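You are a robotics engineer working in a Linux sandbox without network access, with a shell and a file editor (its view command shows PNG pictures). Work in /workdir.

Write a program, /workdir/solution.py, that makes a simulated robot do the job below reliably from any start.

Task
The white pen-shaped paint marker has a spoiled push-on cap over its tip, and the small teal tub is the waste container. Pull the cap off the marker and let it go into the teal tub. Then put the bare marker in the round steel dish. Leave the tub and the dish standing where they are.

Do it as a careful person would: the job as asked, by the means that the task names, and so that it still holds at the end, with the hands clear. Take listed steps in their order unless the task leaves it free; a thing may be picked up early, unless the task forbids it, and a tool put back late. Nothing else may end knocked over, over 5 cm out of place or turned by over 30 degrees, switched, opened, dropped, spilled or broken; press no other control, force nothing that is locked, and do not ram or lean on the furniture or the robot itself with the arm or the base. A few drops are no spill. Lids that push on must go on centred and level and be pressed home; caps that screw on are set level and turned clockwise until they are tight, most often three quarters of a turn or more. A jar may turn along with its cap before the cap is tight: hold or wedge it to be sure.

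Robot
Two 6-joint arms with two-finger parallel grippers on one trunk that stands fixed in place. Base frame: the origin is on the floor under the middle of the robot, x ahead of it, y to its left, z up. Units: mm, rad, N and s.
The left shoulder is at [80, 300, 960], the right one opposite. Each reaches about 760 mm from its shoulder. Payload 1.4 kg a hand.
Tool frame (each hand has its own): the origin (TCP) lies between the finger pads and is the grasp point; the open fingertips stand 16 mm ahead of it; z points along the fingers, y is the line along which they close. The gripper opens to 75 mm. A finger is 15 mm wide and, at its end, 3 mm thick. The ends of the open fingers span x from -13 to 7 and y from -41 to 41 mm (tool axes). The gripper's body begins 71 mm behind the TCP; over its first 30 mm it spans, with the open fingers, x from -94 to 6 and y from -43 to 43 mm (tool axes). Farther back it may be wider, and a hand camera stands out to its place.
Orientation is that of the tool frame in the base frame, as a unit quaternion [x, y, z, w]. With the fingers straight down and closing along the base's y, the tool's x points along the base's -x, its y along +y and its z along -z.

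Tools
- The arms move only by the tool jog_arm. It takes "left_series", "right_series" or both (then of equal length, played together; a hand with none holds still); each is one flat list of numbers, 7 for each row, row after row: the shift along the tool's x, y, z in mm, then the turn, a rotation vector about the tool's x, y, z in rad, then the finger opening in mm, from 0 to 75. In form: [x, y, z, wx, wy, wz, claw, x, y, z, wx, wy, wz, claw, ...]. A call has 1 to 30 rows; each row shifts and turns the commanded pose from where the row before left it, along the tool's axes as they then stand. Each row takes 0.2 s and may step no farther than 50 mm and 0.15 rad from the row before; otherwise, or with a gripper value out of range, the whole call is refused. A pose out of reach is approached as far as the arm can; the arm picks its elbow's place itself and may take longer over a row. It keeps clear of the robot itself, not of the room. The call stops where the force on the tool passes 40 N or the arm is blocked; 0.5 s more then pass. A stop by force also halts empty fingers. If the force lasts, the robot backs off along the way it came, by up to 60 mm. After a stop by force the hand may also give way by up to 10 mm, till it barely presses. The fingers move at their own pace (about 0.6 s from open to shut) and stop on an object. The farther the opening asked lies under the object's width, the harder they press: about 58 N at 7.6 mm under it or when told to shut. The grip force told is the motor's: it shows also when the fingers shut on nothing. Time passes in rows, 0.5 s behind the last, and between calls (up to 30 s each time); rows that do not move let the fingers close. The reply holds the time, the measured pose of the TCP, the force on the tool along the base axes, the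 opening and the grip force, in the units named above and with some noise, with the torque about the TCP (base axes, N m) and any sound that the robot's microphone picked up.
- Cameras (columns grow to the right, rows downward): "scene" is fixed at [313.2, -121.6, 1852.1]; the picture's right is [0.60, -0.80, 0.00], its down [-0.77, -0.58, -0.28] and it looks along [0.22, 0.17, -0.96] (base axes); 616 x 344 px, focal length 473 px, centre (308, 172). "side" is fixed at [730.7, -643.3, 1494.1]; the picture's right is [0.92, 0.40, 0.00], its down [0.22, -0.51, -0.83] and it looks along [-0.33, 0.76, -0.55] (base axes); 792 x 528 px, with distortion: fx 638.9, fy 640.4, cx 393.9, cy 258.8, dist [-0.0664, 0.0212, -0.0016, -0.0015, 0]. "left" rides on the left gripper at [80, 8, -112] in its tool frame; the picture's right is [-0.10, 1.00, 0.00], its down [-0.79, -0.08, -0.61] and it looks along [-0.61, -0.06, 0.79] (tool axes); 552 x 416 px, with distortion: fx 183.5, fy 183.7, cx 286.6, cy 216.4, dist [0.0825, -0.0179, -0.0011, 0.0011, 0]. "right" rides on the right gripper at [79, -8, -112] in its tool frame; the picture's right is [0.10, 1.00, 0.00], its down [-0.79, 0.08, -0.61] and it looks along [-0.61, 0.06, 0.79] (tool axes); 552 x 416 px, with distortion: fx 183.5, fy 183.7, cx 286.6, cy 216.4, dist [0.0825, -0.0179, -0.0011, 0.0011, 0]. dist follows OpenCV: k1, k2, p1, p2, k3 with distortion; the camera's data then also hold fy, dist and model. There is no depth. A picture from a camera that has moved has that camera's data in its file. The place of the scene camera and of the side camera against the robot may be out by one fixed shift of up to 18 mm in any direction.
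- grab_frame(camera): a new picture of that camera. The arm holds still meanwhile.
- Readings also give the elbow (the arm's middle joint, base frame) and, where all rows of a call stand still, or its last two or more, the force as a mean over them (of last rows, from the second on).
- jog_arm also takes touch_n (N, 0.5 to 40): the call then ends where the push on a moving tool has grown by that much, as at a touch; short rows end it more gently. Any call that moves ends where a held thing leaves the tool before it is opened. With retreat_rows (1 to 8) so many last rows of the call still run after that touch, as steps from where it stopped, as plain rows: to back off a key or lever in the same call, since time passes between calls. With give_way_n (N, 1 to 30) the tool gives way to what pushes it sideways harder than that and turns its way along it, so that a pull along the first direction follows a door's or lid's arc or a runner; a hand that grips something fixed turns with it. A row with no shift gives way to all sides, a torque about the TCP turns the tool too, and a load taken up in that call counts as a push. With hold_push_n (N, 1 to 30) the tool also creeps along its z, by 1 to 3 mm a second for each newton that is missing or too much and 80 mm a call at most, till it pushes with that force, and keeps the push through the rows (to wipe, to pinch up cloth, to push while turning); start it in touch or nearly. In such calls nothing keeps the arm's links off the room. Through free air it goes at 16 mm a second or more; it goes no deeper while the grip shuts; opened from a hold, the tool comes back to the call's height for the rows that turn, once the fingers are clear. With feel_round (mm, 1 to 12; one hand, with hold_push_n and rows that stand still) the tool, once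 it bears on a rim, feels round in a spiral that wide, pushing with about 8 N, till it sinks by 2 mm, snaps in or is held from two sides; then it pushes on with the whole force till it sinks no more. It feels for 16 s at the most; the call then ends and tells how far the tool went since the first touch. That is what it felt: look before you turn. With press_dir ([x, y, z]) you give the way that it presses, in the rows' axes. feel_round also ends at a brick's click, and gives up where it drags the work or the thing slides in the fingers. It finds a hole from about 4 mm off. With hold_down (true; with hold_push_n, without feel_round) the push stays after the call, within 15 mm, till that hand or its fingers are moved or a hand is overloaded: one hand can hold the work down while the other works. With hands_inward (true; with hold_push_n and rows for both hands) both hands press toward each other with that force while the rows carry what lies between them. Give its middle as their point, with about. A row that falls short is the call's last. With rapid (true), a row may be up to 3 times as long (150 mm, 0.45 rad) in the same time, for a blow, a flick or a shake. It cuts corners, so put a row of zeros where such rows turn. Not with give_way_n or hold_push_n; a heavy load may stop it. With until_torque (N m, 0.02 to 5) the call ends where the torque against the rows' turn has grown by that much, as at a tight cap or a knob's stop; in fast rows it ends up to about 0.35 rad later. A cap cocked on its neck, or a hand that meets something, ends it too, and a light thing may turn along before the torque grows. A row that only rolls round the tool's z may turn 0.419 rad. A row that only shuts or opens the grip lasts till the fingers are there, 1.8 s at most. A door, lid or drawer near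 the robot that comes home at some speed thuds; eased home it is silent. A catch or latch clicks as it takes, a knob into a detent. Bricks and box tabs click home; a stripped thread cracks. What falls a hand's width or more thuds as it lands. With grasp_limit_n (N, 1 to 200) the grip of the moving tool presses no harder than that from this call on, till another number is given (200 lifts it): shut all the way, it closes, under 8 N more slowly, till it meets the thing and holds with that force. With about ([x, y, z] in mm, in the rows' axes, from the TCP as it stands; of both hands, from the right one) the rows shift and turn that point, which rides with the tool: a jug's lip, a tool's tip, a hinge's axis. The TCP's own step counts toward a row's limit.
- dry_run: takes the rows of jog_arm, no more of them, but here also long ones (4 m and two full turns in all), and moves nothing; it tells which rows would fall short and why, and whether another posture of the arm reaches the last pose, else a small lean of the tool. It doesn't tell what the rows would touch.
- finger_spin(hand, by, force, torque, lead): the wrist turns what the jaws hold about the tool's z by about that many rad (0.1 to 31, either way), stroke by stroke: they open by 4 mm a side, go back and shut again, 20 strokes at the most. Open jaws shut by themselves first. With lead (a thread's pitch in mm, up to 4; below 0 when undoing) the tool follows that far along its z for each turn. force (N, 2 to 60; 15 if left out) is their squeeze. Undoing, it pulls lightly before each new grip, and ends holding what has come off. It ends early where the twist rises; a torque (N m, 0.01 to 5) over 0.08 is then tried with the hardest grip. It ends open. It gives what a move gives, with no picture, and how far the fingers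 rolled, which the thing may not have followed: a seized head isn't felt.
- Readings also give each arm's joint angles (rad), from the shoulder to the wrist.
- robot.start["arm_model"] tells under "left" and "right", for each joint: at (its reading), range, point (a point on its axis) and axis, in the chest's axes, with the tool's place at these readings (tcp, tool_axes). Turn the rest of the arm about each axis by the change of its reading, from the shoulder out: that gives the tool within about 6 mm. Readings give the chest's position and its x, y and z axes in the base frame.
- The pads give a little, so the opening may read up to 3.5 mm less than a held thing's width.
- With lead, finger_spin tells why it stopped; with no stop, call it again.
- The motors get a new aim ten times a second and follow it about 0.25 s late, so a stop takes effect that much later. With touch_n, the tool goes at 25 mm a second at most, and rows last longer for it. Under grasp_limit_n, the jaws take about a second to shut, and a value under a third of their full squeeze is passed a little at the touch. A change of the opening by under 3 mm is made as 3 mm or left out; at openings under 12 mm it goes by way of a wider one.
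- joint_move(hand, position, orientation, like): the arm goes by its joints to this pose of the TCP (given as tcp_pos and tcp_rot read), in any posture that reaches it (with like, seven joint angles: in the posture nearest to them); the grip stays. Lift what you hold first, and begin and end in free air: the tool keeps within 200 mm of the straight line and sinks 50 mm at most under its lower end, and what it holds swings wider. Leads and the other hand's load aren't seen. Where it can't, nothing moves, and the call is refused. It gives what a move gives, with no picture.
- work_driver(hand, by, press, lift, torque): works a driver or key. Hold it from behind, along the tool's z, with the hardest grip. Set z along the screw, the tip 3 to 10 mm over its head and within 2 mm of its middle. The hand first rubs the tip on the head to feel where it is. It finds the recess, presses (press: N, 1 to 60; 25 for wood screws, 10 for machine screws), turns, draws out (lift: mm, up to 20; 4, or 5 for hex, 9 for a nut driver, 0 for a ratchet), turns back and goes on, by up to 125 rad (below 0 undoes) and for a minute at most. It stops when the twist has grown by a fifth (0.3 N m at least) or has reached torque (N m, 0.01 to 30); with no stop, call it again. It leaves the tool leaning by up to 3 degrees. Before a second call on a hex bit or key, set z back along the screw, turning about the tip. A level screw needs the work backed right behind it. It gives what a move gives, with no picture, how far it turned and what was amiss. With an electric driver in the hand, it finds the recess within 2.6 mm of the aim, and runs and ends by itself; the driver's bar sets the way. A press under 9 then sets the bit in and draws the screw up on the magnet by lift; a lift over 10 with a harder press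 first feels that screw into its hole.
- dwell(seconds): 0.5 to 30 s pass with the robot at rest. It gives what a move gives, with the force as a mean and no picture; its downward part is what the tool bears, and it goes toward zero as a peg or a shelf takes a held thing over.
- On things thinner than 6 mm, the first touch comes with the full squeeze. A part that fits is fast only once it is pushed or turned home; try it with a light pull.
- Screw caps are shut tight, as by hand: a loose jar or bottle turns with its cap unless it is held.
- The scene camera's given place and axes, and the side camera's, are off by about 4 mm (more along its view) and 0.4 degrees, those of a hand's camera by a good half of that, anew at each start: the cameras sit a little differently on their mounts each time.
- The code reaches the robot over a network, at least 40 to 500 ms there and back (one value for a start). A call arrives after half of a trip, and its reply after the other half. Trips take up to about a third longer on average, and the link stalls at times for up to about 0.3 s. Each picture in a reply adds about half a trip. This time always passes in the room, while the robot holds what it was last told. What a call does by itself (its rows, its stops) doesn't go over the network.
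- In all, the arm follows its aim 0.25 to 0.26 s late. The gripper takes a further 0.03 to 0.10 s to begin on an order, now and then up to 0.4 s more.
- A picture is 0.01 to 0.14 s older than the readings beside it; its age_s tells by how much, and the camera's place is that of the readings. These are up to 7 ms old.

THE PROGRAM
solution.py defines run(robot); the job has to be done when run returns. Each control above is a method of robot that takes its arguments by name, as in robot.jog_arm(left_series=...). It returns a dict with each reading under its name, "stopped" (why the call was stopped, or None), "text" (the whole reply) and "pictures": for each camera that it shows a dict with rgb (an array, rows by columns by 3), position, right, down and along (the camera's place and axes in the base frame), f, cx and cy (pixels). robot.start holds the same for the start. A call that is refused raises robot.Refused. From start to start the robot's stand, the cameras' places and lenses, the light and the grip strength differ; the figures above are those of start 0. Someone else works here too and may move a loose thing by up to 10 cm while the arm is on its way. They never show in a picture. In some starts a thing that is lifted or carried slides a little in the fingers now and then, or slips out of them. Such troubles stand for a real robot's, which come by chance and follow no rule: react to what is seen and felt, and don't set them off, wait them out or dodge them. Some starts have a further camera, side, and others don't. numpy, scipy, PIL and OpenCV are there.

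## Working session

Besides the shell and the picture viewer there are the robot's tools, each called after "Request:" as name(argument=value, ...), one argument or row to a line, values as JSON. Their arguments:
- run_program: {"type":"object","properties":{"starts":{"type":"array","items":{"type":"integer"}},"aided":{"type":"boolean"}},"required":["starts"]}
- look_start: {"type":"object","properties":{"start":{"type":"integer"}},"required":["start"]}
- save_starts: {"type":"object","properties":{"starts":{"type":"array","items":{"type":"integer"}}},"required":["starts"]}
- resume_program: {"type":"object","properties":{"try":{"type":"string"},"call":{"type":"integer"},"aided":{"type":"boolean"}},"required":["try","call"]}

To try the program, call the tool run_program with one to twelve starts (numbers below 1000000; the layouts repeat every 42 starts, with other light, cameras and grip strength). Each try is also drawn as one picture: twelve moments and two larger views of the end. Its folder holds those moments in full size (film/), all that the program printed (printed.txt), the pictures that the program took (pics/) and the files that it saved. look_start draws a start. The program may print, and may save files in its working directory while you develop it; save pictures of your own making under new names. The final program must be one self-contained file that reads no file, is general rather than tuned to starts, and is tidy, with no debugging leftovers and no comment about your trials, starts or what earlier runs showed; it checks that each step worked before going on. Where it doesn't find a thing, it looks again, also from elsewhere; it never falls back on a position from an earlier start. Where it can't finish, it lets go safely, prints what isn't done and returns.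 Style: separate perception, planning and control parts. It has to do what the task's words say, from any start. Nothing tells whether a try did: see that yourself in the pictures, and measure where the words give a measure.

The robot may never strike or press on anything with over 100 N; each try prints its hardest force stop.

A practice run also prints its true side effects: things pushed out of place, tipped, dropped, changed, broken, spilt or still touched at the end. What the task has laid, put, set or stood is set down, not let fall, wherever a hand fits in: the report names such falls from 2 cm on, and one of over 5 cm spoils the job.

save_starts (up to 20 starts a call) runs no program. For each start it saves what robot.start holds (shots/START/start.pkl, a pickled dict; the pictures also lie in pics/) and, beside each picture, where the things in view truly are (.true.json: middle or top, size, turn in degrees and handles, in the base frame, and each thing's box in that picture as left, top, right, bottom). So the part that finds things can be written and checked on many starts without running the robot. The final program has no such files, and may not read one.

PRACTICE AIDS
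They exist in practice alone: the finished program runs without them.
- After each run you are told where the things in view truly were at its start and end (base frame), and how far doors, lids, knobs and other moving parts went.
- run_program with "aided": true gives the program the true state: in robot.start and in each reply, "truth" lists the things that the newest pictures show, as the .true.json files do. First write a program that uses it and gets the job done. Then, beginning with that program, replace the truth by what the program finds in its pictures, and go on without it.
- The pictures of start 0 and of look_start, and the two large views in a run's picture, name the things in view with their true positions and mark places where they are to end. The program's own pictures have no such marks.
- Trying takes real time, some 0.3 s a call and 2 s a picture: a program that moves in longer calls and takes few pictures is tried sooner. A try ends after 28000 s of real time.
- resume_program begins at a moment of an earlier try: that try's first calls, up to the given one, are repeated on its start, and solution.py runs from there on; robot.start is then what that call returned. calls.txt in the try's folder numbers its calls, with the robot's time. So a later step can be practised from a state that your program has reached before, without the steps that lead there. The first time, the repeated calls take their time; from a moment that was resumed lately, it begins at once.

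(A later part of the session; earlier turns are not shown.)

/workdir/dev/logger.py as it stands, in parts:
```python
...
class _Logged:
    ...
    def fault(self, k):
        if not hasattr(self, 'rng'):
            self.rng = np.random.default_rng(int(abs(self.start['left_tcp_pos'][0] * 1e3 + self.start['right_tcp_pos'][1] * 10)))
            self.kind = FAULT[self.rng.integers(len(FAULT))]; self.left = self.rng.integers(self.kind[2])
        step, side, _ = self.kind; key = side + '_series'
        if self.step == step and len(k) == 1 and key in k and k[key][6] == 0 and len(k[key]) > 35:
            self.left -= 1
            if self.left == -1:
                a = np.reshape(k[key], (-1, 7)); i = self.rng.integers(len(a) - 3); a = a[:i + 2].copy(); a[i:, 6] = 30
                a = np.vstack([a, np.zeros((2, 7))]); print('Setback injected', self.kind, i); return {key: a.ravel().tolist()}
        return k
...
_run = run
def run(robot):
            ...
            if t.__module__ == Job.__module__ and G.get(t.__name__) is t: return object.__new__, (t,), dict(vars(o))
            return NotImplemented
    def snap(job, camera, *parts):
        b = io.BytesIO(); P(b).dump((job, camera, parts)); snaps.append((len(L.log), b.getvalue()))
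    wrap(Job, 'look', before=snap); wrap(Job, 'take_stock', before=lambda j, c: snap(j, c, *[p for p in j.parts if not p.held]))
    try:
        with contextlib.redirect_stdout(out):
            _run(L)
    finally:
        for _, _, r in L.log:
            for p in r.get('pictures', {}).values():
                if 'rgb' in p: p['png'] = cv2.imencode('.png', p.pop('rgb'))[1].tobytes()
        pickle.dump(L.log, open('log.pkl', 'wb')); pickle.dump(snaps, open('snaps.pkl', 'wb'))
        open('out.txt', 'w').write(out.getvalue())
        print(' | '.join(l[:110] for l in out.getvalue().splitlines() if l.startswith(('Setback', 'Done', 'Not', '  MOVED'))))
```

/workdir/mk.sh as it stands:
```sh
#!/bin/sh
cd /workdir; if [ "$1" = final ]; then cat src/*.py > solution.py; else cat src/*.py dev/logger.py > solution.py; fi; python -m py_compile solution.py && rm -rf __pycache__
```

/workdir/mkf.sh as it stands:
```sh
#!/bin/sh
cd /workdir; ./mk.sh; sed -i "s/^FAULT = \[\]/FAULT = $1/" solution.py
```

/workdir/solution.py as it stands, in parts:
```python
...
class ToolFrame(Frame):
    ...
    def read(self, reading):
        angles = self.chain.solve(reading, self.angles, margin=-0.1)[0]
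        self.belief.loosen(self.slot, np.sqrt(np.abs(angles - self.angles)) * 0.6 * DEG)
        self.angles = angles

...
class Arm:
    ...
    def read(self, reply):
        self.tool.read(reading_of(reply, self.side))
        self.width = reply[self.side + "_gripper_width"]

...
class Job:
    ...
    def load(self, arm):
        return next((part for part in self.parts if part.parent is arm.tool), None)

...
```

Request:
run_program(
  starts=[105,106,112,113,114,115,116,117],
  aided=true,
)

```text
start 105: the program crashed; ended at 0 s after 0 calls; force stops 0; side effects: none; picture: runs/018_start105/film.png
truly, at the start (base frame, mm): paint marker middle [665.0, -253.0, 909.0], turned -88.0 degrees; steel parts dish middle [610.0, 10.0, 921.0], turned -90.0 degrees; red screwdriver middle [640.0, -400.0, 906.0], turned -90.0 degrees; teal wash tub middle [670.0, -150.0, 935.0], turned -90.0 degrees; marker cap middle [717.0, -251.0, 909.0], turned -88.0 degrees
truly, at the end (base frame, mm): paint marker middle [665.0, -253.0, 909.0], turned -88.0 degrees; steel parts dish middle [610.0, 10.0, 921.0], turned -90.0 degrees; red screwdriver middle [640.0, -400.0, 906.0], turned -90.0 degrees; teal wash tub middle [670.0, -150.0, 935.0], turned -90.0 degrees; marker cap middle [717.0, -251.0, 909.0], turned -88.0 degrees

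Traceback (most recent call last):
  File "solution.py", line 1594, in run
    _run(L)
    ~~~~^^^
  File "solution.py", line 1504, in run
    Job(robot).do()
    ~~~~~~~~~~~~~^^
  File "solution.py", line 1488, in do
    action()
    ~~~~~~^^
  File "solution.py", line 1556, in g
    r = f(*a, **k)
  File "solution.py", line 1458, in recover
    self.rig.grip(arm, arm.opening)
    ~~~~~~~~~~~~~^^^^^^^^^^^^^^^^^^
  File "solution.py", line 1556, in g
    r = f(*a, **k)
  File "solution.py", line 1202, in grip
    self.jog({arm: arm.aim[None]})
    ~~~~~~~~^^^^^^^^^^^^^^^^^^^^^^
  File "solution.py", line 1158, in jog
    reply = self.robot.jog_arm(**{arm.side + "_series": arm.rows_for(postures).ravel().tolist()
  File "solution.py", line 1538, in call
    if name == 'jog_arm' and FAULT: k = self.fault(k)
                                        ~~~~~~~~~~^^^
  File "solution.py", line 1523, in fault
    step, side, _ = self.kind; key = side + '_series'
    ^^^^^^^^^^^^^
TypeError: cannot unpack non-iterable function object

start 106: the program crashed; ended at 0 s after 0 calls; force stops 0; side effects: none; picture: runs/018_start106/film.png
truly, at the start (base frame, mm): paint marker middle [715.0, -203.0, 909.0], turned -88.0 degrees; steel parts dish middle [660.0, 60.0, 921.0], turned -90.0 degrees; red screwdriver middle [690.0, -350.0, 906.0], turned -90.0 degrees; teal wash tub middle [720.0, -100.0, 935.0], turned -90.0 degrees; marker cap middle [767.0, -201.0, 909.0], turned -88.0 degrees
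truly, at the end (base frame, mm): paint marker middle [715.0, -203.0, 909.0], turned -88.0 degrees; steel parts dish middle [660.0, 60.0, 921.0], turned -90.0 degrees; red screwdriver middle [690.0, -350.0, 906.0], turned -90.0 degrees; teal wash tub middle [720.0, -100.0, 935.0], turned -90.0 degrees; marker cap middle [767.0, -201.0, 909.0], turned -88.0 degrees

Traceback (most recent call last):
  File "solution.py", line 1594, in run
    _run(L)
    ~~~~^^^
  File "solution.py", line 1504, in run
    Job(robot).do()
    ~~~~~~~~~~~~~^^
  File "solution.py", line 1488, in do
    action()
    ~~~~~~^^
  File "solution.py", line 1556, in g
    r = f(*a, **k)
  File "solution.py", line 1458, in recover
    self.rig.grip(arm, arm.opening)
    ~~~~~~~~~~~~~^^^^^^^^^^^^^^^^^^
  File "solution.py", line 1556, in g
    r = f(*a, **k)
  File "solution.py", line 1202, in grip
    self.jog({arm: arm.aim[None]})
    ~~~~~~~~^^^^^^^^^^^^^^^^^^^^^^
  File "solution.py", line 1158, in jog
    reply = self.robot.jog_arm(**{arm.side + "_series": arm.rows_for(postures).ravel().tolist()
  File "solution.py", line 1538, in call
    if name == 'jog_arm' and FAULT: k = self.fault(k)
                                        ~~~~~~~~~~^^^
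  File "solution.py", line 1523, in fault
    step, side, _ = self.kind; key = side + '_series'
    ^^^^^^^^^^^^^
TypeError: cannot unpack non-iterable function object

start 112: the program crashed; ended at 0 s after 0 calls; force stops 0; side effects: none; picture: runs/018_start112/film.png
truly, at the start (base frame, mm): paint marker middle [715.0, -203.0, 909.0], turned -88.0 degrees; steel parts dish middle [660.0, 60.0, 921.0], turned -90.0 degrees; red screwdriver middle [690.0, -350.0, 906.0], turned -90.0 degrees; teal wash tub middle [720.0, -100.0, 935.0], turned -90.0 degrees; marker cap middle [767.0, -201.0, 909.0], turned -88.0 degrees
truly, at the end (base frame, mm): paint marker middle [715.0, -203.0, 909.0], turned -88.0 degrees; steel parts dish middle [660.0, 60.0, 921.0], turned -90.0 degrees; red screwdriver middle [690.0, -350.0, 906.0], turned -90.0 degrees; teal wash tub middle [720.0, -100.0, 935.0], turned -90.0 degrees; marker cap middle [767.0, -201.0, 909.0], turned -88.0 degrees

Traceback (most recent call last):
  File "solution.py", line 1594, in run
    _run(L)
    ~~~~^^^
  File "solution.py", line 1504, in run
    Job(robot).do()
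    ~~~~~~~~~~~~~^^
  File "solution.py", line 1488, in do
    action()
    ~~~~~~^^
  File "solution.py", line 1556, in g
    r = f(*a, **k)
  File "solution.py", line 1458, in recover
    self.rig.grip(arm, arm.opening)
    ~~~~~~~~~~~~~^^^^^^^^^^^^^^^^^^
  File "solution.py", line 1556, in g
    r = f(*a, **k)
  File "solution.py", line 1202, in grip
    self.jog({arm: arm.aim[None]})
    ~~~~~~~~^^^^^^^^^^^^^^^^^^^^^^
  File "solution.py", line 1158, in jog
    reply = self.robot.jog_arm(**{arm.side + "_series": arm.rows_for(postures).ravel().tolist()
  File "solution.py", line 1538, in call
    if name == 'jog_arm' and FAULT: k = self.fault(k)
                                        ~~~~~~~~~~^^^
  File "solution.py", line 1523, in fault
    step, side, _ = self.kind; key = side + '_series'
    ^^^^^^^^^^^^^
TypeError: cannot unpack non-iterable function object

start 113: the program crashed; ended at 0 s after 0 calls; force stops 0; side effects: none; picture: runs/018_start113/film.png
truly, at the start (base frame, mm): paint marker middle [665.0, -203.0, 909.0], turned -88.0 degrees; steel parts dish middle [610.0, 60.0, 921.0], turned -90.0 degrees; red screwdriver middle [640.0, -350.0, 906.0], turned -90.0 degrees; marker cap middle [717.0, -201.0, 909.0], turned -88.0 degrees; teal wash tub middle [670.0, -100.0, 935.0], turned -90.0 degrees
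truly, at the end (base frame, mm): paint marker middle [665.0, -203.0, 909.0], turned -88.0 degrees; steel parts dish middle [610.0, 60.0, 921.0], turned -90.0 degrees; red screwdriver middle [640.0, -350.0, 906.0], turned -90.0 degrees; marker cap middle [717.0, -201.0, 909.0], turned -88.0 degrees; teal wash tub middle [670.0, -100.0, 935.0], turned -90.0 degrees

Traceback (most recent call last):
  File "solution.py", line 1594, in run
    _run(L)
    ~~~~^^^
  File "solution.py", line 1504, in run
    Job(robot).do()
    ~~~~~~~~~~~~~^^
  File "solution.py", line 1488, in do
    action()
    ~~~~~~^^
  File "solution.py", line 1556, in g
    r = f(*a, **k)
  File "solution.py", line 1458, in recover
    self.rig.grip(arm, arm.opening)
    ~~~~~~~~~~~~~^^^^^^^^^^^^^^^^^^
  File "solution.py", line 1556, in g
    r = f(*a, **k)
  File "solution.py", line 1202, in grip
    self.jog({arm: arm.aim[None]})
    ~~~~~~~~^^^^^^^^^^^^^^^^^^^^^^
  File "solution.py", line 1158, in jog
    reply = self.robot.jog_arm(**{arm.side + "_series": arm.rows_for(postures).ravel().tolist()
  File "solution.py", line 1538, in call
    if name == 'jog_arm' and FAULT: k = self.fault(k)
                                        ~~~~~~~~~~^^^
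  File "solution.py", line 1523, in fault
    step, side, _ = self.kind; key = side + '_series'
    ^^^^^^^^^^^^^
TypeError: cannot unpack non-iterable function object

start 114: the program crashed; ended at 0 s after 0 calls; force stops 0; side effects: none; picture: runs/018_start114/film.png
truly, at the start (base frame, mm): paint marker middle [715.0, -203.0, 909.0], turned -88.0 degrees; steel parts dish middle [660.0, 60.0, 921.0], turned -90.0 degrees; red screwdriver middle [690.0, -350.0, 906.0], turned -90.0 degrees; teal wash tub middle [720.0, -100.0, 935.0], turned -90.0 degrees; marker cap middle [767.0, -201.0, 909.0], turned -88.0 degrees
truly, at the end (base frame, mm): paint marker middle [715.0, -203.0, 909.0], turned -88.0 degrees; steel parts dish middle [660.0, 60.0, 921.0], turned -90.0 degrees; red screwdriver middle [690.0, -350.0, 906.0], turned -90.0 degrees; teal wash tub middle [720.0, -100.0, 935.0], turned -90.0 degrees; marker cap middle [767.0, -201.0, 909.0], turned -88.0 degrees

Traceback (most recent call last):
  File "solution.py", line 1594, in run
    _run(L)
    ~~~~^^^
  File "solution.py", line 1504, in run
    Job(robot).do()
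    ~~~~~~~~~~~~~^^
  File "solution.py", line 1488, in do
    action()
    ~~~~~~^^
  File "solution.py", line 1556, in g
    r = f(*a, **k)
  File "solution.py", line 1458, in recover
    self.rig.grip(arm, arm.opening)
    ~~~~~~~~~~~~~^^^^^^^^^^^^^^^^^^
  File "solution.py", line 1556, in g
    r = f(*a, **k)
  File "solution.py", line 1202, in grip
    self.jog({arm: arm.aim[None]})
    ~~~~~~~~^^^^^^^^^^^^^^^^^^^^^^
  File "solution.py", line 1158, in jog
    reply = self.robot.jog_arm(**{arm.side + "_series": arm.rows_for(postures).ravel().tolist()
  File "solution.py", line 1538, in call
    if name == 'jog_arm' and FAULT: k = self.fault(k)
                                        ~~~~~~~~~~^^^
  File "solution.py", line 1523, in fault
    step, side, _ = self.kind; key = side + '_series'
    ^^^^^^^^^^^^^
TypeError: cannot unpack non-iterable function object

start 115: the program crashed; ended at 0 s after 0 calls; force stops 0; side effects: none; picture: runs/018_start115/film.png
truly, at the start (base frame, mm): paint marker middle [665.0, -203.0, 909.0], turned -88.0 degrees; steel parts dish middle [610.0, 60.0, 921.0], turned -90.0 degrees; red screwdriver middle [640.0, -350.0, 906.0], turned -90.0 degrees; marker cap middle [717.0, -201.0, 909.0], turned -88.0 degrees; teal wash tub middle [670.0, -100.0, 935.0], turned -90.0 degrees
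truly, at the end (base frame, mm): paint marker middle [665.0, -203.0, 909.0], turned -88.0 degrees; steel parts dish middle [610.0, 60.0, 921.0], turned -90.0 degrees; red screwdriver middle [640.0, -350.0, 906.0], turned -90.0 degrees; marker cap middle [717.0, -201.0, 909.0], turned -88.0 degrees; teal wash tub middle [670.0, -100.0, 935.0], turned -90.0 degrees

Traceback (most recent call last):
  File "solution.py", line 1594, in run
    _run(L)
    ~~~~^^^
  File "solution.py", line 1504, in run
    Job(robot).do()
    ~~~~~~~~~~~~~^^
  File "solution.py", line 1488, in do
    action()
    ~~~~~~^^
  File "solution.py", line 1556, in g
    r = f(*a, **k)
  File "solution.py", line 1458, in recover
    self.rig.grip(arm, arm.opening)
    ~~~~~~~~~~~~~^^^^^^^^^^^^^^^^^^
  File "solution.py", line 1556, in g
    r = f(*a, **k)
  File "solution.py", line 1202, in grip
    self.jog({arm: arm.aim[None]})
    ~~~~~~~~^^^^^^^^^^^^^^^^^^^^^^
  File "solution.py", line 1158, in jog
    reply = self.robot.jog_arm(**{arm.side + "_series": arm.rows_for(postures).ravel().tolist()
  File "solution.py", line 1538, in call
    if name == 'jog_arm' and FAULT: k = self.fault(k)
                                        ~~~~~~~~~~^^^
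  File "solution.py", line 1523, in fault
    step, side, _ = self.kind; key = side + '_series'
    ^^^^^^^^^^^^^
TypeError: cannot unpack non-iterable function object

start 116: the program crashed; ended at 0 s after 0 calls; force stops 0; side effects: none; picture: runs/018_start116/film.png
truly, at the start (base frame, mm): paint marker middle [665.0, -203.0, 909.0], turned -88.0 degrees; steel parts dish middle [610.0, 60.0, 921.0], turned -90.0 degrees; red screwdriver middle [640.0, -350.0, 906.0], turned -90.0 degrees; marker cap middle [717.0, -201.0, 909.0], turned -88.0 degrees; teal wash tub middle [670.0, -100.0, 935.0], turned -90.0 degrees
truly, at the end (base frame, mm): paint marker middle [665.0, -203.0, 909.0], turned -88.0 degrees; steel parts dish middle [610.0, 60.0, 921.0], turned -90.0 degrees; red screwdriver middle [640.0, -350.0, 906.0], turned -90.0 degrees; marker cap middle [717.0, -201.0, 909.0], turned -88.0 degrees; teal wash tub middle [670.0, -100.0, 935.0], turned -90.0 degrees

Traceback (most recent call last):
  File "solution.py", line 1594, in run
    _run(L)
    ~~~~^^^
  File "solution.py", line 1504, in run
    Job(robot).do()
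    ~~~~~~~~~~~~~^^
  File "solution.py", line 1488, in do
    action()
    ~~~~~~^^
  File "solution.py", line 1556, in g
    r = f(*a, **k)
  File "solution.py", line 1458, in recover
    self.rig.grip(arm, arm.opening)
    ~~~~~~~~~~~~~^^^^^^^^^^^^^^^^^^
  File "solution.py", line 1556, in g
    r = f(*a, **k)
  File "solution.py", line 1202, in grip
    self.jog({arm: arm.aim[None]})
    ~~~~~~~~^^^^^^^^^^^^^^^^^^^^^^
  File "solution.py", line 1158, in jog
    reply = self.robot.jog_arm(**{arm.side + "_series": arm.rows_for(postures).ravel().tolist()
  File "solution.py", line 1538, in call
    if name == 'jog_arm' and FAULT: k = self.fault(k)
                                        ~~~~~~~~~~^^^
  File "solution.py", line 1523, in fault
    step, side, _ = self.kind; key = side + '_series'
    ^^^^^^^^^^^^^
TypeError: cannot unpack non-iterable function object

start 117: the program crashed; ended at 0 s after 0 calls; force stops 0; side effects: none; picture: runs/018_start117/film.png
truly, at the start (base frame, mm): paint marker middle [665.0, -203.0, 909.0], turned -88.0 degrees; steel parts dish middle [610.0, 60.0, 921.0], turned -90.0 degrees; red screwdriver middle [640.0, -350.0, 906.0], turned -90.0 degrees; marker cap middle [717.0, -201.0, 909.0], turned -88.0 degrees; teal wash tub middle [670.0, -100.0, 935.0], turned -90.0 degrees
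truly, at the end (base frame, mm): paint marker middle [665.0, -203.0, 909.0], turned -88.0 degrees; steel parts dish middle [610.0, 60.0, 921.0], turned -90.0 degrees; red screwdriver middle [640.0, -350.0, 906.0], turned -90.0 degrees; marker cap middle [717.0, -201.0, 909.0], turned -88.0 degrees; teal wash tub middle [670.0, -100.0, 935.0], turned -90.0 degrees

Traceback (most recent call last):
  File "solution.py", line 1594, in run
    _run(L)
    ~~~~^^^
  File "solution.py", line 1504, in run
    Job(robot).do()
    ~~~~~~~~~~~~~^^
  File "solution.py", line 1488, in do
    action()
    ~~~~~~^^
  File "solution.py", line 1556, in g
    r = f(*a, **k)
  File "solution.py", line 1458, in recover
    self.rig.grip(arm, arm.opening)
    ~~~~~~~~~~~~~^^^^^^^^^^^^^^^^^^
  File "solution.py", line 1556, in g
    r = f(*a, **k)
  File "solution.py", line 1202, in grip
    self.jog({arm: arm.aim[None]})
    ~~~~~~~~^^^^^^^^^^^^^^^^^^^^^^
  File "solution.py", line 1158, in jog
    reply = self.robot.jog_arm(**{arm.side + "_series": arm.rows_for(postures).ravel().tolist()
  File "solution.py", line 1538, in call
    if name == 'jog_arm' and FAULT: k = self.fault(k)
                                        ~~~~~~~~~~^^^
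  File "solution.py", line 1523, in fault
    step, side, _ = self.kind; key = side + '_series'
    ^^^^^^^^^^^^^
TypeError: cannot unpack non-iterable function object
```

```bash
cd /workdir && python - <<'EOF'
p='dev/logger.py'; s=open(p).read()
s=s.replace("if not hasattr(self, 'rng'):","if 'rng' not in vars(self):")
s=s.replace('''            _run(L)
    finally:''','''            _run(L)
    except Exception:
        import traceback; t = traceback.format_exc(); out.write(t); print('CRASH', t.splitlines()[-1])
    finally:''')
open(p,'w').write(s)
EOF
cat > dev/smoke.py <<'EOF'
"""Runs solution.py against a kinematic dummy that repeats the start pictures."""
import os,sys,runpy,pickle,tempfile,numpy as np,cv2
log=pickle.load(open('/workdir/runs/016_start100/log.pkl','rb'))
for _,_,r in log:
    for p in r.get('pictures',{}).values(): p['rgb']=cv2.imdecode(np.frombuffer(p['png'],np.uint8),1)
class End(BaseException): pass
class F:
    class Refused(Exception): pass
    start=log[0][2]; i=0
    def __getattr__(s,name):
        def call(**k):
            s.i+=1
            if s.i>14 or log[s.i][0]!=name: raise End(s.i)
            return log[s.i][2]
        return call
os.chdir(tempfile.mkdtemp())
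try: runpy.run_path('/workdir/solution.py')['run'](F())
except End as e: print('smoke ok up to',e)
EOF
./mkf.sh "[('uncap','right',1),('bin_cap','right',1),('bin_cap','left',2),('lay_marker','right',2)]"; python dev/smoke.py; python -m pyflakes solution.py 2>&1 | head
```

```text
smoke ok up to 15
python3.13: No module named pyflakes
```

Request:
run_program(
  starts=[105,106,112,113,114,115,116,117],
  aided=true,
)

```text
start 105: the program ran to its end; ended at 460 s after 181 calls; force stops 0; side effects: paint marker on the floor; picture: runs/019_start105/film.png
truly, at the start (base frame, mm): paint marker middle [665.0, -253.0, 909.0], turned -88.0 degrees; steel parts dish middle [610.0, 10.0, 921.0], turned -90.0 degrees; red screwdriver middle [640.0, -400.0, 906.0], turned -90.0 degrees; teal wash tub middle [670.0, -150.0, 935.0], turned -90.0 degrees; marker cap middle [717.0, -251.0, 909.0], turned -88.0 degrees
truly, at the end (base frame, mm): paint marker middle [443.0, -50.0, 9.0], turned 140.0 degrees; steel parts dish middle [610.0, 10.0, 921.0], turned -90.0 degrees; marker cap middle [621.0, 161.0, 920.0], turned -42.0 degrees; red screwdriver middle [640.0, -400.0, 906.0], turned -90.0 degrees; teal wash tub middle [670.0, -150.0, 935.0], turned -90.0 degrees
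truly, parts that move: counting scale tare button slides from 0 (shut) to 2 (open) mm: -0 at the start, -0 to -0 on the way, -0 at the end
Setback injected ('bin_cap', 'right', 1) 6 | Setback: the right hand has no hold. | Setback: not found: bare marker. | Setback: not found: bare marker. | Setback: not found: bare marker. | Setback: not found: bare marker. | Setback: not found: bare marker. | Setback: not found: bare marker. | Setback: not found: bare marker. | Setback: not found: bare marker. | Setback: not found: bare marker. | Setback: not found: bare marker. | Not done: the cap was not seen in the tub; the marker was not seen in the dish.

start 106: the program ran to its end; ended at 134 s after 84 calls; force stops 0; side effects: none; picture: runs/019_start106/film.png
truly, at the start (base frame, mm): paint marker middle [715.0, -203.0, 909.0], turned -88.0 degrees; steel parts dish middle [660.0, 60.0, 921.0], turned -90.0 degrees; red screwdriver middle [690.0, -350.0, 906.0], turned -90.0 degrees; teal wash tub middle [720.0, -100.0, 935.0], turned -90.0 degrees; marker cap middle [767.0, -201.0, 909.0], turned -88.0 degrees
truly, at the end (base frame, mm): paint marker middle [661.0, 63.0, 923.0], turned -59.0 degrees; steel parts dish middle [660.0, 60.0, 921.0], turned -90.0 degrees; red screwdriver middle [690.0, -350.0, 906.0], turned -90.0 degrees; teal wash tub middle [719.0, -99.0, 935.0], turned -90.0 degrees; marker cap middle [717.0, -88.0, 913.0], turned -129.0 degrees
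truly, parts that move: counting scale tare button slides from 0 (shut) to 2 (open) mm: -0 at the start, -0 to -0 on the way, -0 at the end
Done: the cap is in the tub and the marker in the dish.

start 112: the program ran to its end; ended at 170 s after 134 calls; force stops 0; side effects: none; picture: runs/019_start112/film.png
truly, at the start (base frame, mm): paint marker middle [715.0, -203.0, 909.0], turned -88.0 degrees; steel parts dish middle [660.0, 60.0, 921.0], turned -90.0 degrees; red screwdriver middle [690.0, -350.0, 906.0], turned -90.0 degrees; teal wash tub middle [720.0, -100.0, 935.0], turned -90.0 degrees; marker cap middle [767.0, -201.0, 909.0], turned -88.0 degrees
truly, at the end (base frame, mm): paint marker middle [690.0, -160.0, 909.0], turned 120.0 degrees; steel parts dish middle [660.0, 60.0, 921.0], turned -90.0 degrees; red screwdriver middle [690.0, -350.0, 906.0], turned -90.0 degrees; marker cap middle [716.0, -206.0, 909.0], turned 120.0 degrees; teal wash tub middle [720.0, -100.0, 935.0], turned -90.0 degrees
truly, parts that move: counting scale tare button slides from 0 (shut) to 2 (open) mm: -0 at the start, -0 to -0 on the way, -0 at the end
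Setback injected ('uncap', 'right', 1) 6 | Setback: the right hand has no hold. | Setback: no hand can take the capped marker where it lies. | Setback: no hand can take the capped marker where it lies. | Setback: the right hand stays 17 mm off its goal. | Setback: no hand can take the capped marker where it lies. | Setback: no hand can take the capped marker where it lies. | Setback: the right hand stays 16 mm off its goal. | Setback: the right hand stays 16 mm off its goal. | Setback: no hand can take the capped marker where it lies. | Setback: no hand can take the capped marker where it lies. | Setback: no hand can take the capped marker where it lies. | Not done: the cap is still on the marker; the cap was not seen in the tub; the marker was not seen in the dish

start 113: the program ran to its end; ended at 166 s after 110 calls; force stops 0; side effects: none; picture: runs/019_start113/film.png
truly, at the start (base frame, mm): paint marker middle [665.0, -203.0, 909.0], turned -88.0 degrees; steel parts dish middle [610.0, 60.0, 921.0], turned -90.0 degrees; red screwdriver middle [640.0, -350.0, 906.0], turned -90.0 degrees; marker cap middle [717.0, -201.0, 909.0], turned -88.0 degrees; teal wash tub middle [670.0, -100.0, 935.0], turned -90.0 degrees
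truly, at the end (base frame, mm): paint marker middle [615.0, 54.0, 923.0], turned -85.0 degrees; steel parts dish middle [610.0, 60.0, 921.0], turned -90.0 degrees; red screwdriver middle [640.0, -350.0, 906.0], turned -90.0 degrees; marker cap middle [669.0, -104.0, 924.0], turned 3.0 degrees; teal wash tub middle [670.0, -100.0, 935.0], turned -90.0 degrees
truly, parts that move: counting scale tare button slides from 0 (shut) to 2 (open) mm: -0 at the start, -0 to -0 on the way, -0 at the end
Setback injected ('lay_marker', 'right', 2) 5 | Setback: the right hand has no hold. | Done: the cap is in the tub and the marker in the dish.

start 114: the program ran to its end; ended at 386 s after 188 calls; force stops 0; side effects: paint marker on the floor; picture: runs/019_start114/film.png
truly, at the start (base frame, mm): paint marker middle [715.0, -203.0, 909.0], turned -88.0 degrees; steel parts dish middle [660.0, 60.0, 921.0], turned -90.0 degrees; red screwdriver middle [690.0, -350.0, 906.0], turned -90.0 degrees; teal wash tub middle [720.0, -100.0, 935.0], turned -90.0 degrees; marker cap middle [767.0, -201.0, 909.0], turned -88.0 degrees
truly, at the end (base frame, mm): paint marker middle [468.0, -9.0, 9.0], turned 26.0 degrees; steel parts dish middle [660.0, 60.0, 921.0], turned -90.0 degrees; red screwdriver middle [690.0, -350.0, 906.0], turned -90.0 degrees; marker cap middle [693.0, 286.0, 920.0], turned -54.0 degrees; teal wash tub middle [727.0, -97.0, 935.0], turned -92.0 degrees
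truly, parts that move: counting scale tare button slides from 0 (shut) to 2 (open) mm: -0 at the start, -0 to -0 on the way, -0 at the end
Setback injected ('bin_cap', 'right', 1) 5 |   MOVED teal wash tub [720.0, -100.0, 935.0] [727.0, -97.0, 935.0] | Setback: the right hand has no hold. | Setback: not found: bare marker. | Setback: not found: bare marker. | Setback: not found: bare marker. | Setback: not found: bare marker. | Setback: not found: bare marker. | Setback: not found: bare marker. | Setback: not found: bare marker. | Setback: not found: bare marker. | Setback: not found: bare marker. | Setback: not found: bare marker. | Not done: the cap was not seen in the tub; the marker was not seen in the dish.

start 115: the program ran to its end; ended at 150 s after 85 calls; force stops 0; side effects: paint marker/cap on the floor; picture: runs/019_start115/film.png
truly, at the start (base frame, mm): paint marker middle [665.0, -203.0, 909.0], turned -88.0 degrees; steel parts dish middle [610.0, 60.0, 921.0], turned -90.0 degrees; red screwdriver middle [640.0, -350.0, 906.0], turned -90.0 degrees; marker cap middle [717.0, -201.0, 909.0], turned -88.0 degrees; teal wash tub middle [670.0, -100.0, 935.0], turned -90.0 degrees
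truly, at the end (base frame, mm): paint marker middle [613.0, 59.0, 923.0], turned -50.0 degrees; steel parts dish middle [610.0, 60.0, 921.0], turned -90.0 degrees; red screwdriver middle [640.0, -350.0, 906.0], turned -90.0 degrees; teal wash tub middle [670.0, -100.0, 935.0], turned -90.0 degrees
truly, parts that move: counting scale tare button slides from 0 (shut) to 2 (open) mm: -0 at the start, -0 to -0 on the way, -0 at the end
Setback injected ('bin_cap', 'left', 2) 12 | Setback: the left hand has no hold. | Done: the cap is in the tub and the marker in the dish.

start 116: the program ran to its end; ended at 205 s after 123 calls; force stops 0; side effects: none; picture: runs/019_start116/film.png
truly, at the start (base frame, mm): paint marker middle [665.0, -203.0, 909.0], turned -88.0 degrees; steel parts dish middle [610.0, 60.0, 921.0], turned -90.0 degrees; red screwdriver middle [640.0, -350.0, 906.0], turned -90.0 degrees; marker cap middle [717.0, -201.0, 909.0], turned -88.0 degrees; teal wash tub middle [670.0, -100.0, 935.0], turned -90.0 degrees
truly, at the end (base frame, mm): paint marker middle [613.0, 63.0, 923.0], turned -58.0 degrees; steel parts dish middle [610.0, 60.0, 921.0], turned -90.0 degrees; red screwdriver middle [640.0, -350.0, 906.0], turned -90.0 degrees; teal wash tub middle [670.0, -100.0, 935.0], turned -90.0 degrees; marker cap middle [659.0, -87.0, 913.0], turned -137.0 degrees
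truly, parts that move: counting scale tare button slides from 0 (shut) to 2 (open) mm: -0 at the start, -0 to -0 on the way, -0 at the end
Setback injected ('lay_marker', 'right', 2) 3 | Setback: the right hand has no hold. | Setback: the bare marker has moved. | Done: the cap is in the tub and the marker in the dish.

start 117: the program ran to its end; ended at 322 s after 179 calls; force stops 0; side effects: magnet dish was pushed out of place; picture: runs/019_start117/film.png
truly, at the start (base frame, mm): paint marker middle [665.0, -203.0, 909.0], turned -88.0 degrees; steel parts dish middle [610.0, 60.0, 921.0], turned -90.0 degrees; red screwdriver middle [640.0, -350.0, 906.0], turned -90.0 degrees; marker cap middle [717.0, -201.0, 909.0], turned -88.0 degrees; teal wash tub middle [670.0, -100.0, 935.0], turned -90.0 degrees
truly, at the end (base frame, mm): paint marker middle [541.0, -65.0, 923.0], turned 17.0 degrees; steel parts dish middle [543.0, -57.0, 921.0], turned -29.0 degrees; red screwdriver middle [640.0, -350.0, 906.0], turned -90.0 degrees; teal wash tub middle [670.0, -100.0, 935.0], turned -90.0 degrees; marker cap middle [667.0, -85.0, 913.0], turned -138.0 degrees
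truly, parts that move: counting scale tare button slides from 0 (shut) to 2 (open) mm: -0 at the start, -0 to -0 on the way, -0 at the end
Setback injected ('lay_marker', 'right', 2) 7 | Setback: the right hand has no hold. | Setback: the right camera does not show the bare marker. | Setback: the right camera does not show the bare marker. | Setback: the right camera does not show the bare marker. | Setback: the right hand stays 70 mm off its goal. |   MOVED steel parts dish [610.0, 60.0, 921.0] [578.0, 33.0, 939.0] |   MOVED steel parts dish [578.0, 33.0, 939.0] [539.0, -12.0, 921.0] |   MOVED steel parts dish [539.0, -12.0, 921.0] [543.0, -57.0, 921.0] | Done: the cap is in the tub and the marker in the dish.
```

```bash
cd /workdir && sed -n '/Setback injected/,/STEP lay/p' runs/019_start115/out.txt | grep -vE "PLAN Wait|grip .* (30|44)" | cut -c1-150 | head -14; echo; sed -n '/Setback injected/,$p' runs/019_start117/out.txt | grep -vE "PLAN Wait|grip .* (30|44)| (le|si):|Pick left" | cut -c1-170 | head -48
```

```text
Setback injected ('bin_cap', 'left', 2) 12
  TEXT 45 ['heard: thud, thud, thud']
Setback: the left hand has no hold.
STEP recover call 45 t 92.7
  TEXT 46 ['heard: thud']
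  grip right 0 16.3 [ 615. -234.  963.]
  white area 0
 49 sc: tub 1.00/1.0/0, dish 0.94/1.0/0
  white area 0
 50 si: tub 1.00/1.0/0, dish 0.89/1.0/1
  white area 0
 51 le: tub 0.92/1.0/0, dish 0.82/0.8/0, cap* 0.73/0.5/0 [606.  70. 925.]e[  45.  186. -123.]
  white area 160
 52 ri: tub 1.00/1.0/0

Setback injected ('lay_marker', 'right', 2) 7
Setback: the right hand has no hold.
STEP recover call 68 t 128.6
 72 sc: tub 1.00/1.0/0, dish 0.96/1.0/1, bare* 0.63/0.9/1!
 75 ri: tub 1.00/1.0/0, dish 0.63/0.7/0, bare* 0.71/1.0/1 [593. -76. 906.]e[  7. -10. -17.]
STEP pick call 76 t 142.8
PLAN Pick right 5.2 51 -0.17 3.14 0.72
 78 sc: tub 0.99/1.0/0, dish 0.97/1.0/1, bare 0.29/0.9/13!, bare* 0.61/0.9/1! [593. -76. 906.]e[  7. -10. -17.]
 79 ri: tub 1.00/1.0/1, dish 0.69/0.8/2, bare 0.11/1.0/7!, bare* 0.65/1.0/3! [593. -76. 906.]e[  8. -10. -17.]
Setback: the right camera does not show the bare marker.
STEP recover call 79 t 149.3
 83 sc: tub 1.00/1.0/0, dish 0.96/1.0/1, bare 0.19/0.9/9!, bare* 0.62/0.9/1! [593. -76. 906.]e[  8. -10. -17.]
 86 ri: tub 1.00/1.0/0, dish 0.65/0.7/0, bare 0.68/1.0/1 [592. -77. 906.]e[  7. -10. -17.]
STEP pick call 87 t 163.3
PLAN Pick right 5.1 51 -0.22 3.15 0.73
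 89 sc: tub 1.00/1.0/0, dish 0.97/1.0/1, bare 0.11/0.9/3!, bare* 0.62/0.9/1! [592. -77. 906.]e[  7. -10. -17.]
 90 ri: tub 1.00/1.0/1, dish 0.69/0.8/1, bare 0.09/1.0/2!, bare* 0.64/1.0/3! [592. -77. 906.]e[  7. -10. -17.]
Setback: the right camera does not show the bare marker.
STEP recover call 90 t 169.4
 94 sc: tub 1.00/1.0/0, dish 0.97/1.0/1, bare 0.09/0.9/2!, bare* 0.62/0.9/1! [592. -77. 906.]e[  7. -10. -17.]
 97 ri: tub 1.00/1.0/0, dish 0.64/0.7/0, bare 0.68/1.0/1 [592. -77. 906.]e[  7. -10. -17.]
STEP pick call 98 t 182.9
PLAN Pick right 5.1 66 -0.07 3.14 0.77
 100 sc: tub 1.00/1.0/0, dish 0.97/1.0/1, bare 0.09/0.9/2!, bare* 0.63/0.9/1! [592. -77. 906.]e[  7. -10. -17.]
 101 ri: tub 1.00/0.9/0, dish 0.66/0.8/1, bare 0.09/1.0/0!, bare* 0.70/1.0/3 [586. -66. 906.]e[  1.   2. -17.]
STEP pick call 101 t 189.5
PLAN Pick right 3.1 48 -0.09 -0.00 0.78
 103 sc: bare* 0.00/0.0/0!, tub 1.00/1.0/0, dish 0.97/1.0/1, bare 0.52/0.8/7!, bare* 0.63/0.9/1! [586. -66. 906.]e[  1.   2. -17.]
 104 ri: tub 1.00/1.0/2, dish 0.61/1.0/1, bare 0.54/1.0/2!, bare* 0.66/1.0/3! [586. -65. 906.]e[  1.   3. -17.]
Setback: the right camera does not show the bare marker.
STEP recover call 104 t 196.4
 108 sc: tub 1.00/1.0/0, dish 0.96/1.0/1, bare 0.47/0.8/8!, bare* 0.62/0.9/1! [586. -65. 906.]e[  1.   3. -17.]
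 111 ri: tub 1.00/1.0/0, dish 0.65/0.7/0, bare 0.18/1.0/0!, bare* 0.72/1.0/1 [592. -77. 906.]e[  7.  -9. -17.]
STEP pick call 112 t 210.5
PLAN Pick right 5.1 63 -0.09 3.15 0.77
 114 sc: tub 1.00/1.0/0, dish 0.97/1.0/0, bare 0.33/0.9/12!, bare* 0.63/0.9/1! [592. -77. 906.]e[  7.  -9. -17.]
 115 ri: tub 1.00/1.0/0, dish 0.65/0.8/1, bare 0.20/1.0/15!, bare* 0.74/1.0/3 [586. -65. 906.]e[  1.   3. -17.]
STEP pick call 115 t 216.9
PLAN Pick right 2.9 50 -0.11 -0.00 0.74
 117 sc: bare* 0.00/0.0/0!, tub 1.00/1.0/0, dish 0.96/1.0/0, bare 0.46/0.8/9!, bare* 0.63/0.9/1! [586. -65. 906.]e[  1.   3. -17.]
 118 ri: tub 1.00/1.0/1, dish 0.62/0.9/1, bare 0.56/1.0/1 [585. -65. 906.]e[  0.   3. -17.]
 120 ri: bare* 0.00/0.0/0!, tub 1.00/0.9/1, bare 0.55/0.8/1!, bare* 0.73/0.9/1 [582. -59. 906.]e[ -3.   8. -17.]
 123 ri: tub 1.00/1.0/0, bare 0.44/1.0/3!, bare* 0.53/1.0/1! [582. -59. 906.]e[ -3.   8. -17.]
 126 ri: tub 0.94/0.8/0, bare 0.62/1.0/2 [582. -59. 906.]e[ -3.   8. -17.]
  grip right 0 16.3 [578. -68. 912.]
 131 ri: tub 1.00/1.0/6, bare 0.72/0.8/7!, bare* 0.99/0.7/15 [564. -87. 983.]e[ 0. -0.  1.]h25@54
STEP lay_marker call 131 t 242.1
 132 ri: tub 1.00/1.0/0, bare 0.99/0.7/1 [564. -87. 983.]e[-0. -1.  1.]h25@54
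```

```bash
cd /workdir && wc -l src/*.py && cat mk.sh mkf.sh && cat src/a_head.py src/b_model.py
```

```text
  163 src/a_head.py
   77 src/b_model.py
  491 src/c_see.py
  352 src/d_plan.py
  136 src/e_move.py
  285 src/f_job.py
 1504 total
#!/bin/sh
cd /workdir; if [ "$1" = final ]; then cat src/*.py > solution.py; else cat src/*.py dev/logger.py > solution.py; fi; python -m py_compile solution.py && rm -rf __pycache__
#!/bin/sh
cd /workdir; ./mk.sh; sed -i "s/^FAULT = \[\]/FAULT = $1/" solution.py
"""Pull the cap off the paint marker, let it go into the teal tub, and lay the marker in the dish.

Perception fits the outlines of the known shapes to the pictures.  Planning picks hand poses that
the arms reach and that keep clear of the things.  Control moves the arms and corrects their
readings by what the hand cameras see.  The job at the end looks, picks the next step and checks it.
Lengths are in mm and angles in rad; poses are 4x4 matrices.
"""
import itertools
from contextlib import suppress
from dataclasses import dataclass

import cv2
import numpy as np
from numpy.linalg import inv, norm
from scipy.spatial.transform import Rotation

BENCH_Z = 900.0                             # bench height, refined by the pictures
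WORK_AREA = (380, 880), (-620, 620)         # x and y ranges that the hands can serve
X, Y, UP = np.eye(3)
DEG = np.pi / 180
SIDES = ("left", "right")


# ======================================================================================
# Geometry
# ======================================================================================

def unit(v):
    return v / (norm(v, axis=-1, keepdims=True) + 1e-12)


def turn(vector):
    """Rotation matrix of a rotation vector, or of each of several."""
    return Rotation.from_rotvec(np.array(vector, float)).as_matrix()


def pose(rotation=np.eye(3), position=np.zeros(3)):
    result = np.zeros(np.broadcast_shapes(np.shape(rotation)[:-2], np.shape(position)[:-1]) + (4, 4))
    result[..., :3, :3], result[..., :3, 3], result[..., 3, 3] = rotation, position, 1
    return result


def carry(frame, points):
    moved = points @ np.swapaxes(frame[..., :3, :3], -1, -2)
    return moved + (frame[..., :3, 3] if np.ndim(points) == 1 else frame[..., None, :3, 3])


def shifted(frame, shift):
    return pose(frame[..., :3, :3], frame[..., :3, 3] + shift)


def gap(start, end):
    """Shift and rotation vector (outer axes) that lead from one pose to another."""
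    rotation = Rotation.from_matrix(end[..., :3, :3] @ np.swapaxes(start[..., :3, :3], -1, -2))
    return np.concatenate([end[..., :3, 3] - start[..., :3, 3], rotation.as_rotvec()], -1)


def stepped(frame, step):
    """The inverse of gap: the pose that this shift and rotation vector lead to."""
    return pose(turn(step[..., 3:]) @ frame[..., :3, :3], frame[..., :3, 3] + step[..., :3])


def heading(angle):
    return np.stack([np.cos(angle), np.sin(angle), np.zeros_like(angle)], -1)


def about(axis, angles):
    return turn(np.multiply.outer(angles, axis))


def axes_along(axis, toward=UP):
    """Columns: the direction square to `axis` that is nearest to `toward`, a third one, `axis`."""
    first = toward - axis * (toward @ axis)
    first = unit(first if norm(first) > 1e-6 else np.cross(axis, Y))
    return np.column_stack([first, np.cross(axis, first), axis])


def grid(*values):
    return np.stack(np.meshgrid(*values, indexing="ij"), -1).reshape(-1, len(values)).astype(float)


def spread(limit, step):
    return step * np.arange(-int(limit / step), int(limit / step) + 1)


@dataclass(frozen=True)
class Shape:
    """A solid of revolution: (place along the axis, radius) corners, and where dark rings run."""
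    name: str
    tone: str
    profile: tuple
    rings: tuple = ()
    floor_height: float = 0.0       # of a vessel

    @property
    def length(self):
        return self.profile[-1][0]

    @property
    def radius(self):
        return max(r for _, r in self.profile)

    def radius_at(self, along):
        places, radii = zip(*self.profile)
        return np.interp(along, places, radii, left=-1.0, right=-1.0)


CAPPED = Shape("capped marker", "white",
               ((0, 8.6), (85, 8.6), (86.5, 8.9), (106, 8.9), (126.5, 7.0), (128, 6.0)), (6.5, 85.0))
BARE = Shape("bare marker", "white",
             ((0, 8.6), (86, 8.6), (86.5, 5.8), (99, 5.8), (103, 2.0), (110, 1.7)), (6.5, 84.5))
CAP = Shape("cap", "white", ((0, 8.9), (19, 8.9), (39.5, 7.0), (41, 6.0)))
TUB = Shape("teal tub", "teal", ((0, 41.1), (70, 50.0)), floor_height=4.0)
DISH = Shape("steel dish", "white", ((0, 58.0), (14, 62.5), (41.3, 75.3)), floor_height=14.0)
SEAM = CAPPED.length - CAP.length


@dataclass(frozen=True)
class Body:
    """A shape at a place: the middle of its first end, and its axis."""
    shape: Shape
    origin: np.ndarray
    axis: np.ndarray

    def at(self, along):
        return self.origin + np.multiply.outer(along, self.axis)

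    @property
    def middle(self):
        return self.at(self.shape.length / 2)

    def moved(self, frame):
        return Body(self.shape, carry(frame, self.origin), frame[:3, :3] @ self.axis)

    def reversed(self):
        return Body(self.shape, self.at(self.shape.length), -self.axis)

    def frame(self, toward=UP):
        return pose(axes_along(self.axis, toward), self.origin)

    def spheres(self):
        """Spheres (x, y, z, radius) that stand for a pen part, or for a vessel's wall."""
        along = np.linspace(4, self.shape.length - 4, int(self.shape.length / 7))
        radii = self.shape.radius_at(along)
        if not self.shape.floor_height:
            return np.column_stack([self.at(along), radii])
        spokes = heading(np.linspace(0, 2 * np.pi, int(self.shape.radius))) @ axes_along(self.axis).T
        centres = (self.at(along)[:, None] + (radii[:, None, None] - 2) * spokes).reshape(-1, 3)
        return np.column_stack([centres, np.full(len(centres), 4)])

    def cylindrical(self, points):
        """Each point's place along the axis and its distance from it."""
        along = (points - self.origin) @ self.axis
        return along, norm(points - self.at(along), axis=-1)


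def resting(shape, middle, angle=0.0):
    """A vessel standing, or a pen part lying, on the bench."""
    if shape.floor_height:
        return Body(shape, np.array([middle[0], middle[1], BENCH_Z]), UP)
    centre = np.array([middle[0], middle[1], BENCH_Z + shape.radius])
    return Body(shape, centre - heading(angle) * shape.length / 2, heading(angle))



class Chain:
    """An arm's kinematics.  The methods also take whole arrays of postures or poses."""

    def __init__(self, start, side):
        model = start["arm_model"][side]
        chest = pose(np.array(start["chest axes"]).T, start["chest position"])
        self.joints = [i for i, (low, high) in enumerate(model["range"]) if high > low]
        self.home, self.limits, points, axes = (
            np.array(model[key], float)[self.joints] for key in ("at", "range", "point", "axis"))
        self.points, self.axes = carry(chest, points), unit(axes @ chest[:3, :3].T)
        self.tool = chest @ pose(Rotation.from_matrix(np.array(model["tool_axes"]).T).as_matrix(), model["tcp"])
        upper, fore = unit(np.diff(self.points[1:4], axis=0))
        self.limits[2, 0] = self.home[2] - np.arccos(upper @ fore) + 0.1   # the elbow stays bent
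        self.ready = self.home + [0, 0.15, -0.5, -0.5, 0, 0]                # reaching forward
        self.screws = np.zeros((6, 4, 4))
        self.screws[:, :3, :3] = np.cross(np.eye(3), self.axes[:, None])
        self.screws[:, :3, 3] = np.cross(self.points, self.axes)

    def forward(self, angles):
        """The tool's pose, and a point and the direction of each joint's axis."""
        change = (angles - self.home)[..., None, None]
        steps = np.eye(4) + np.sin(change) * self.screws + (1 - np.cos(change)) * (self.screws @ self.screws)
        frames = np.stack(list(itertools.accumulate(np.moveaxis(steps, -3, 0), np.matmul)), -3)
        points = (frames[..., :3, :3] @ self.points[..., None])[..., 0] + frames[..., :3, 3]
        return frames[..., -1, :, :] @ self.tool, points, (frames[..., :3, :3] @ self.axes[..., None])[..., 0]

    def solve(self, goal, seed, offsets=0.0, margin=0.0):
        """The posture near `seed` that comes nearest to the goal, and by how many mm it misses."""
        def least_squares(rates, error):
            damping = (60 + np.sum(error ** 2, -1))[..., None, None] * np.eye(6)
            return np.linalg.solve(rates @ np.swapaxes(rates, -1, -2) + damping, rates @ error[..., None])[..., 0]

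        lever, (low, high) = 200.0, (self.limits + [margin, -margin]).T
        angles = np.broadcast_to(seed, goal.shape[:-2] + (6,))
        for _ in range(20):
            tool, points, axes = self.forward(angles + offsets)
            error = gap(tool, goal) * np.repeat([1, lever], 3)
            if np.abs(error).max() < 0.02:
                break
            rates = np.concatenate([np.cross(axes, tool[..., None, :3, 3] - points), lever * axes], -1)
            step = least_squares(rates, error)
            free = (angles + step > low) & (angles + step < high)
            if not free.all():      # the other joints make up for those that run into an end
                step = np.where(free, 0, np.clip(angles + step, low, high) - angles)
                step += least_squares(rates * free[..., None], error - np.sum(rates * step[..., None], -2))
            angles = np.clip(angles + step, low, high)
        return angles, norm(error, axis=-1)


PAD = np.array([0.0, 0.0, 8.0])     # tool axes: where a pen part picked off a top lies between the fingers
FINGER_SPHERES = 72


def hand_spheres(opening):
    """Spheres (x, y, z, radius; tool axes) that stand for the fingers, gripper, wrist and camera."""
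    spheres = []
    for z in (13, 8, 2, -5, -13, -22, -32, -43, -56):
        depth = (16 - z) / 76
        radius = max(2.5, 1.5 + 10.5 * depth)
        for x in np.linspace(7 - radius, -3 - 67 * depth + radius, 4):
            spheres += [(x, way * (opening / 2 + radius), z, radius) for way in (-1, 1)]
    spheres += [(x, y, z, 17) for x in (-80, -56, -32, -8) for y in (-31, -10, 10, 31) for z in (-73, -88)]
    spheres += [(-44, 0, z, 34) for z in (-110, -135, -165)]
    spheres += [(x, 0, -125, 10) for x in range(-5, 80, 12)] + [(90, y, -125, 20) for y in (-8, 8)]
    return np.array(spheres, float)


def arm_spheres(chain, angles, opening):
    """Spheres (base frame) for the hand, the wrist and the forearm; the fingers' come first."""
    tool, points, _ = chain.forward(angles)
    hand = hand_spheres(opening)
    forearm = np.moveaxis(np.linspace(points[..., 2, :], points[..., 3, :], 8), 0, -2)
    centres = np.concatenate([carry(tool, hand[:, :3]), points[..., 4:5, :], forearm], -2)
    radii = np.r_[hand[:, 3], 42, 60, np.full(7, 48)]
    return np.concatenate([centres, np.broadcast_to(radii[:, None], centres.shape[:-1] + (1,))], -1)
```

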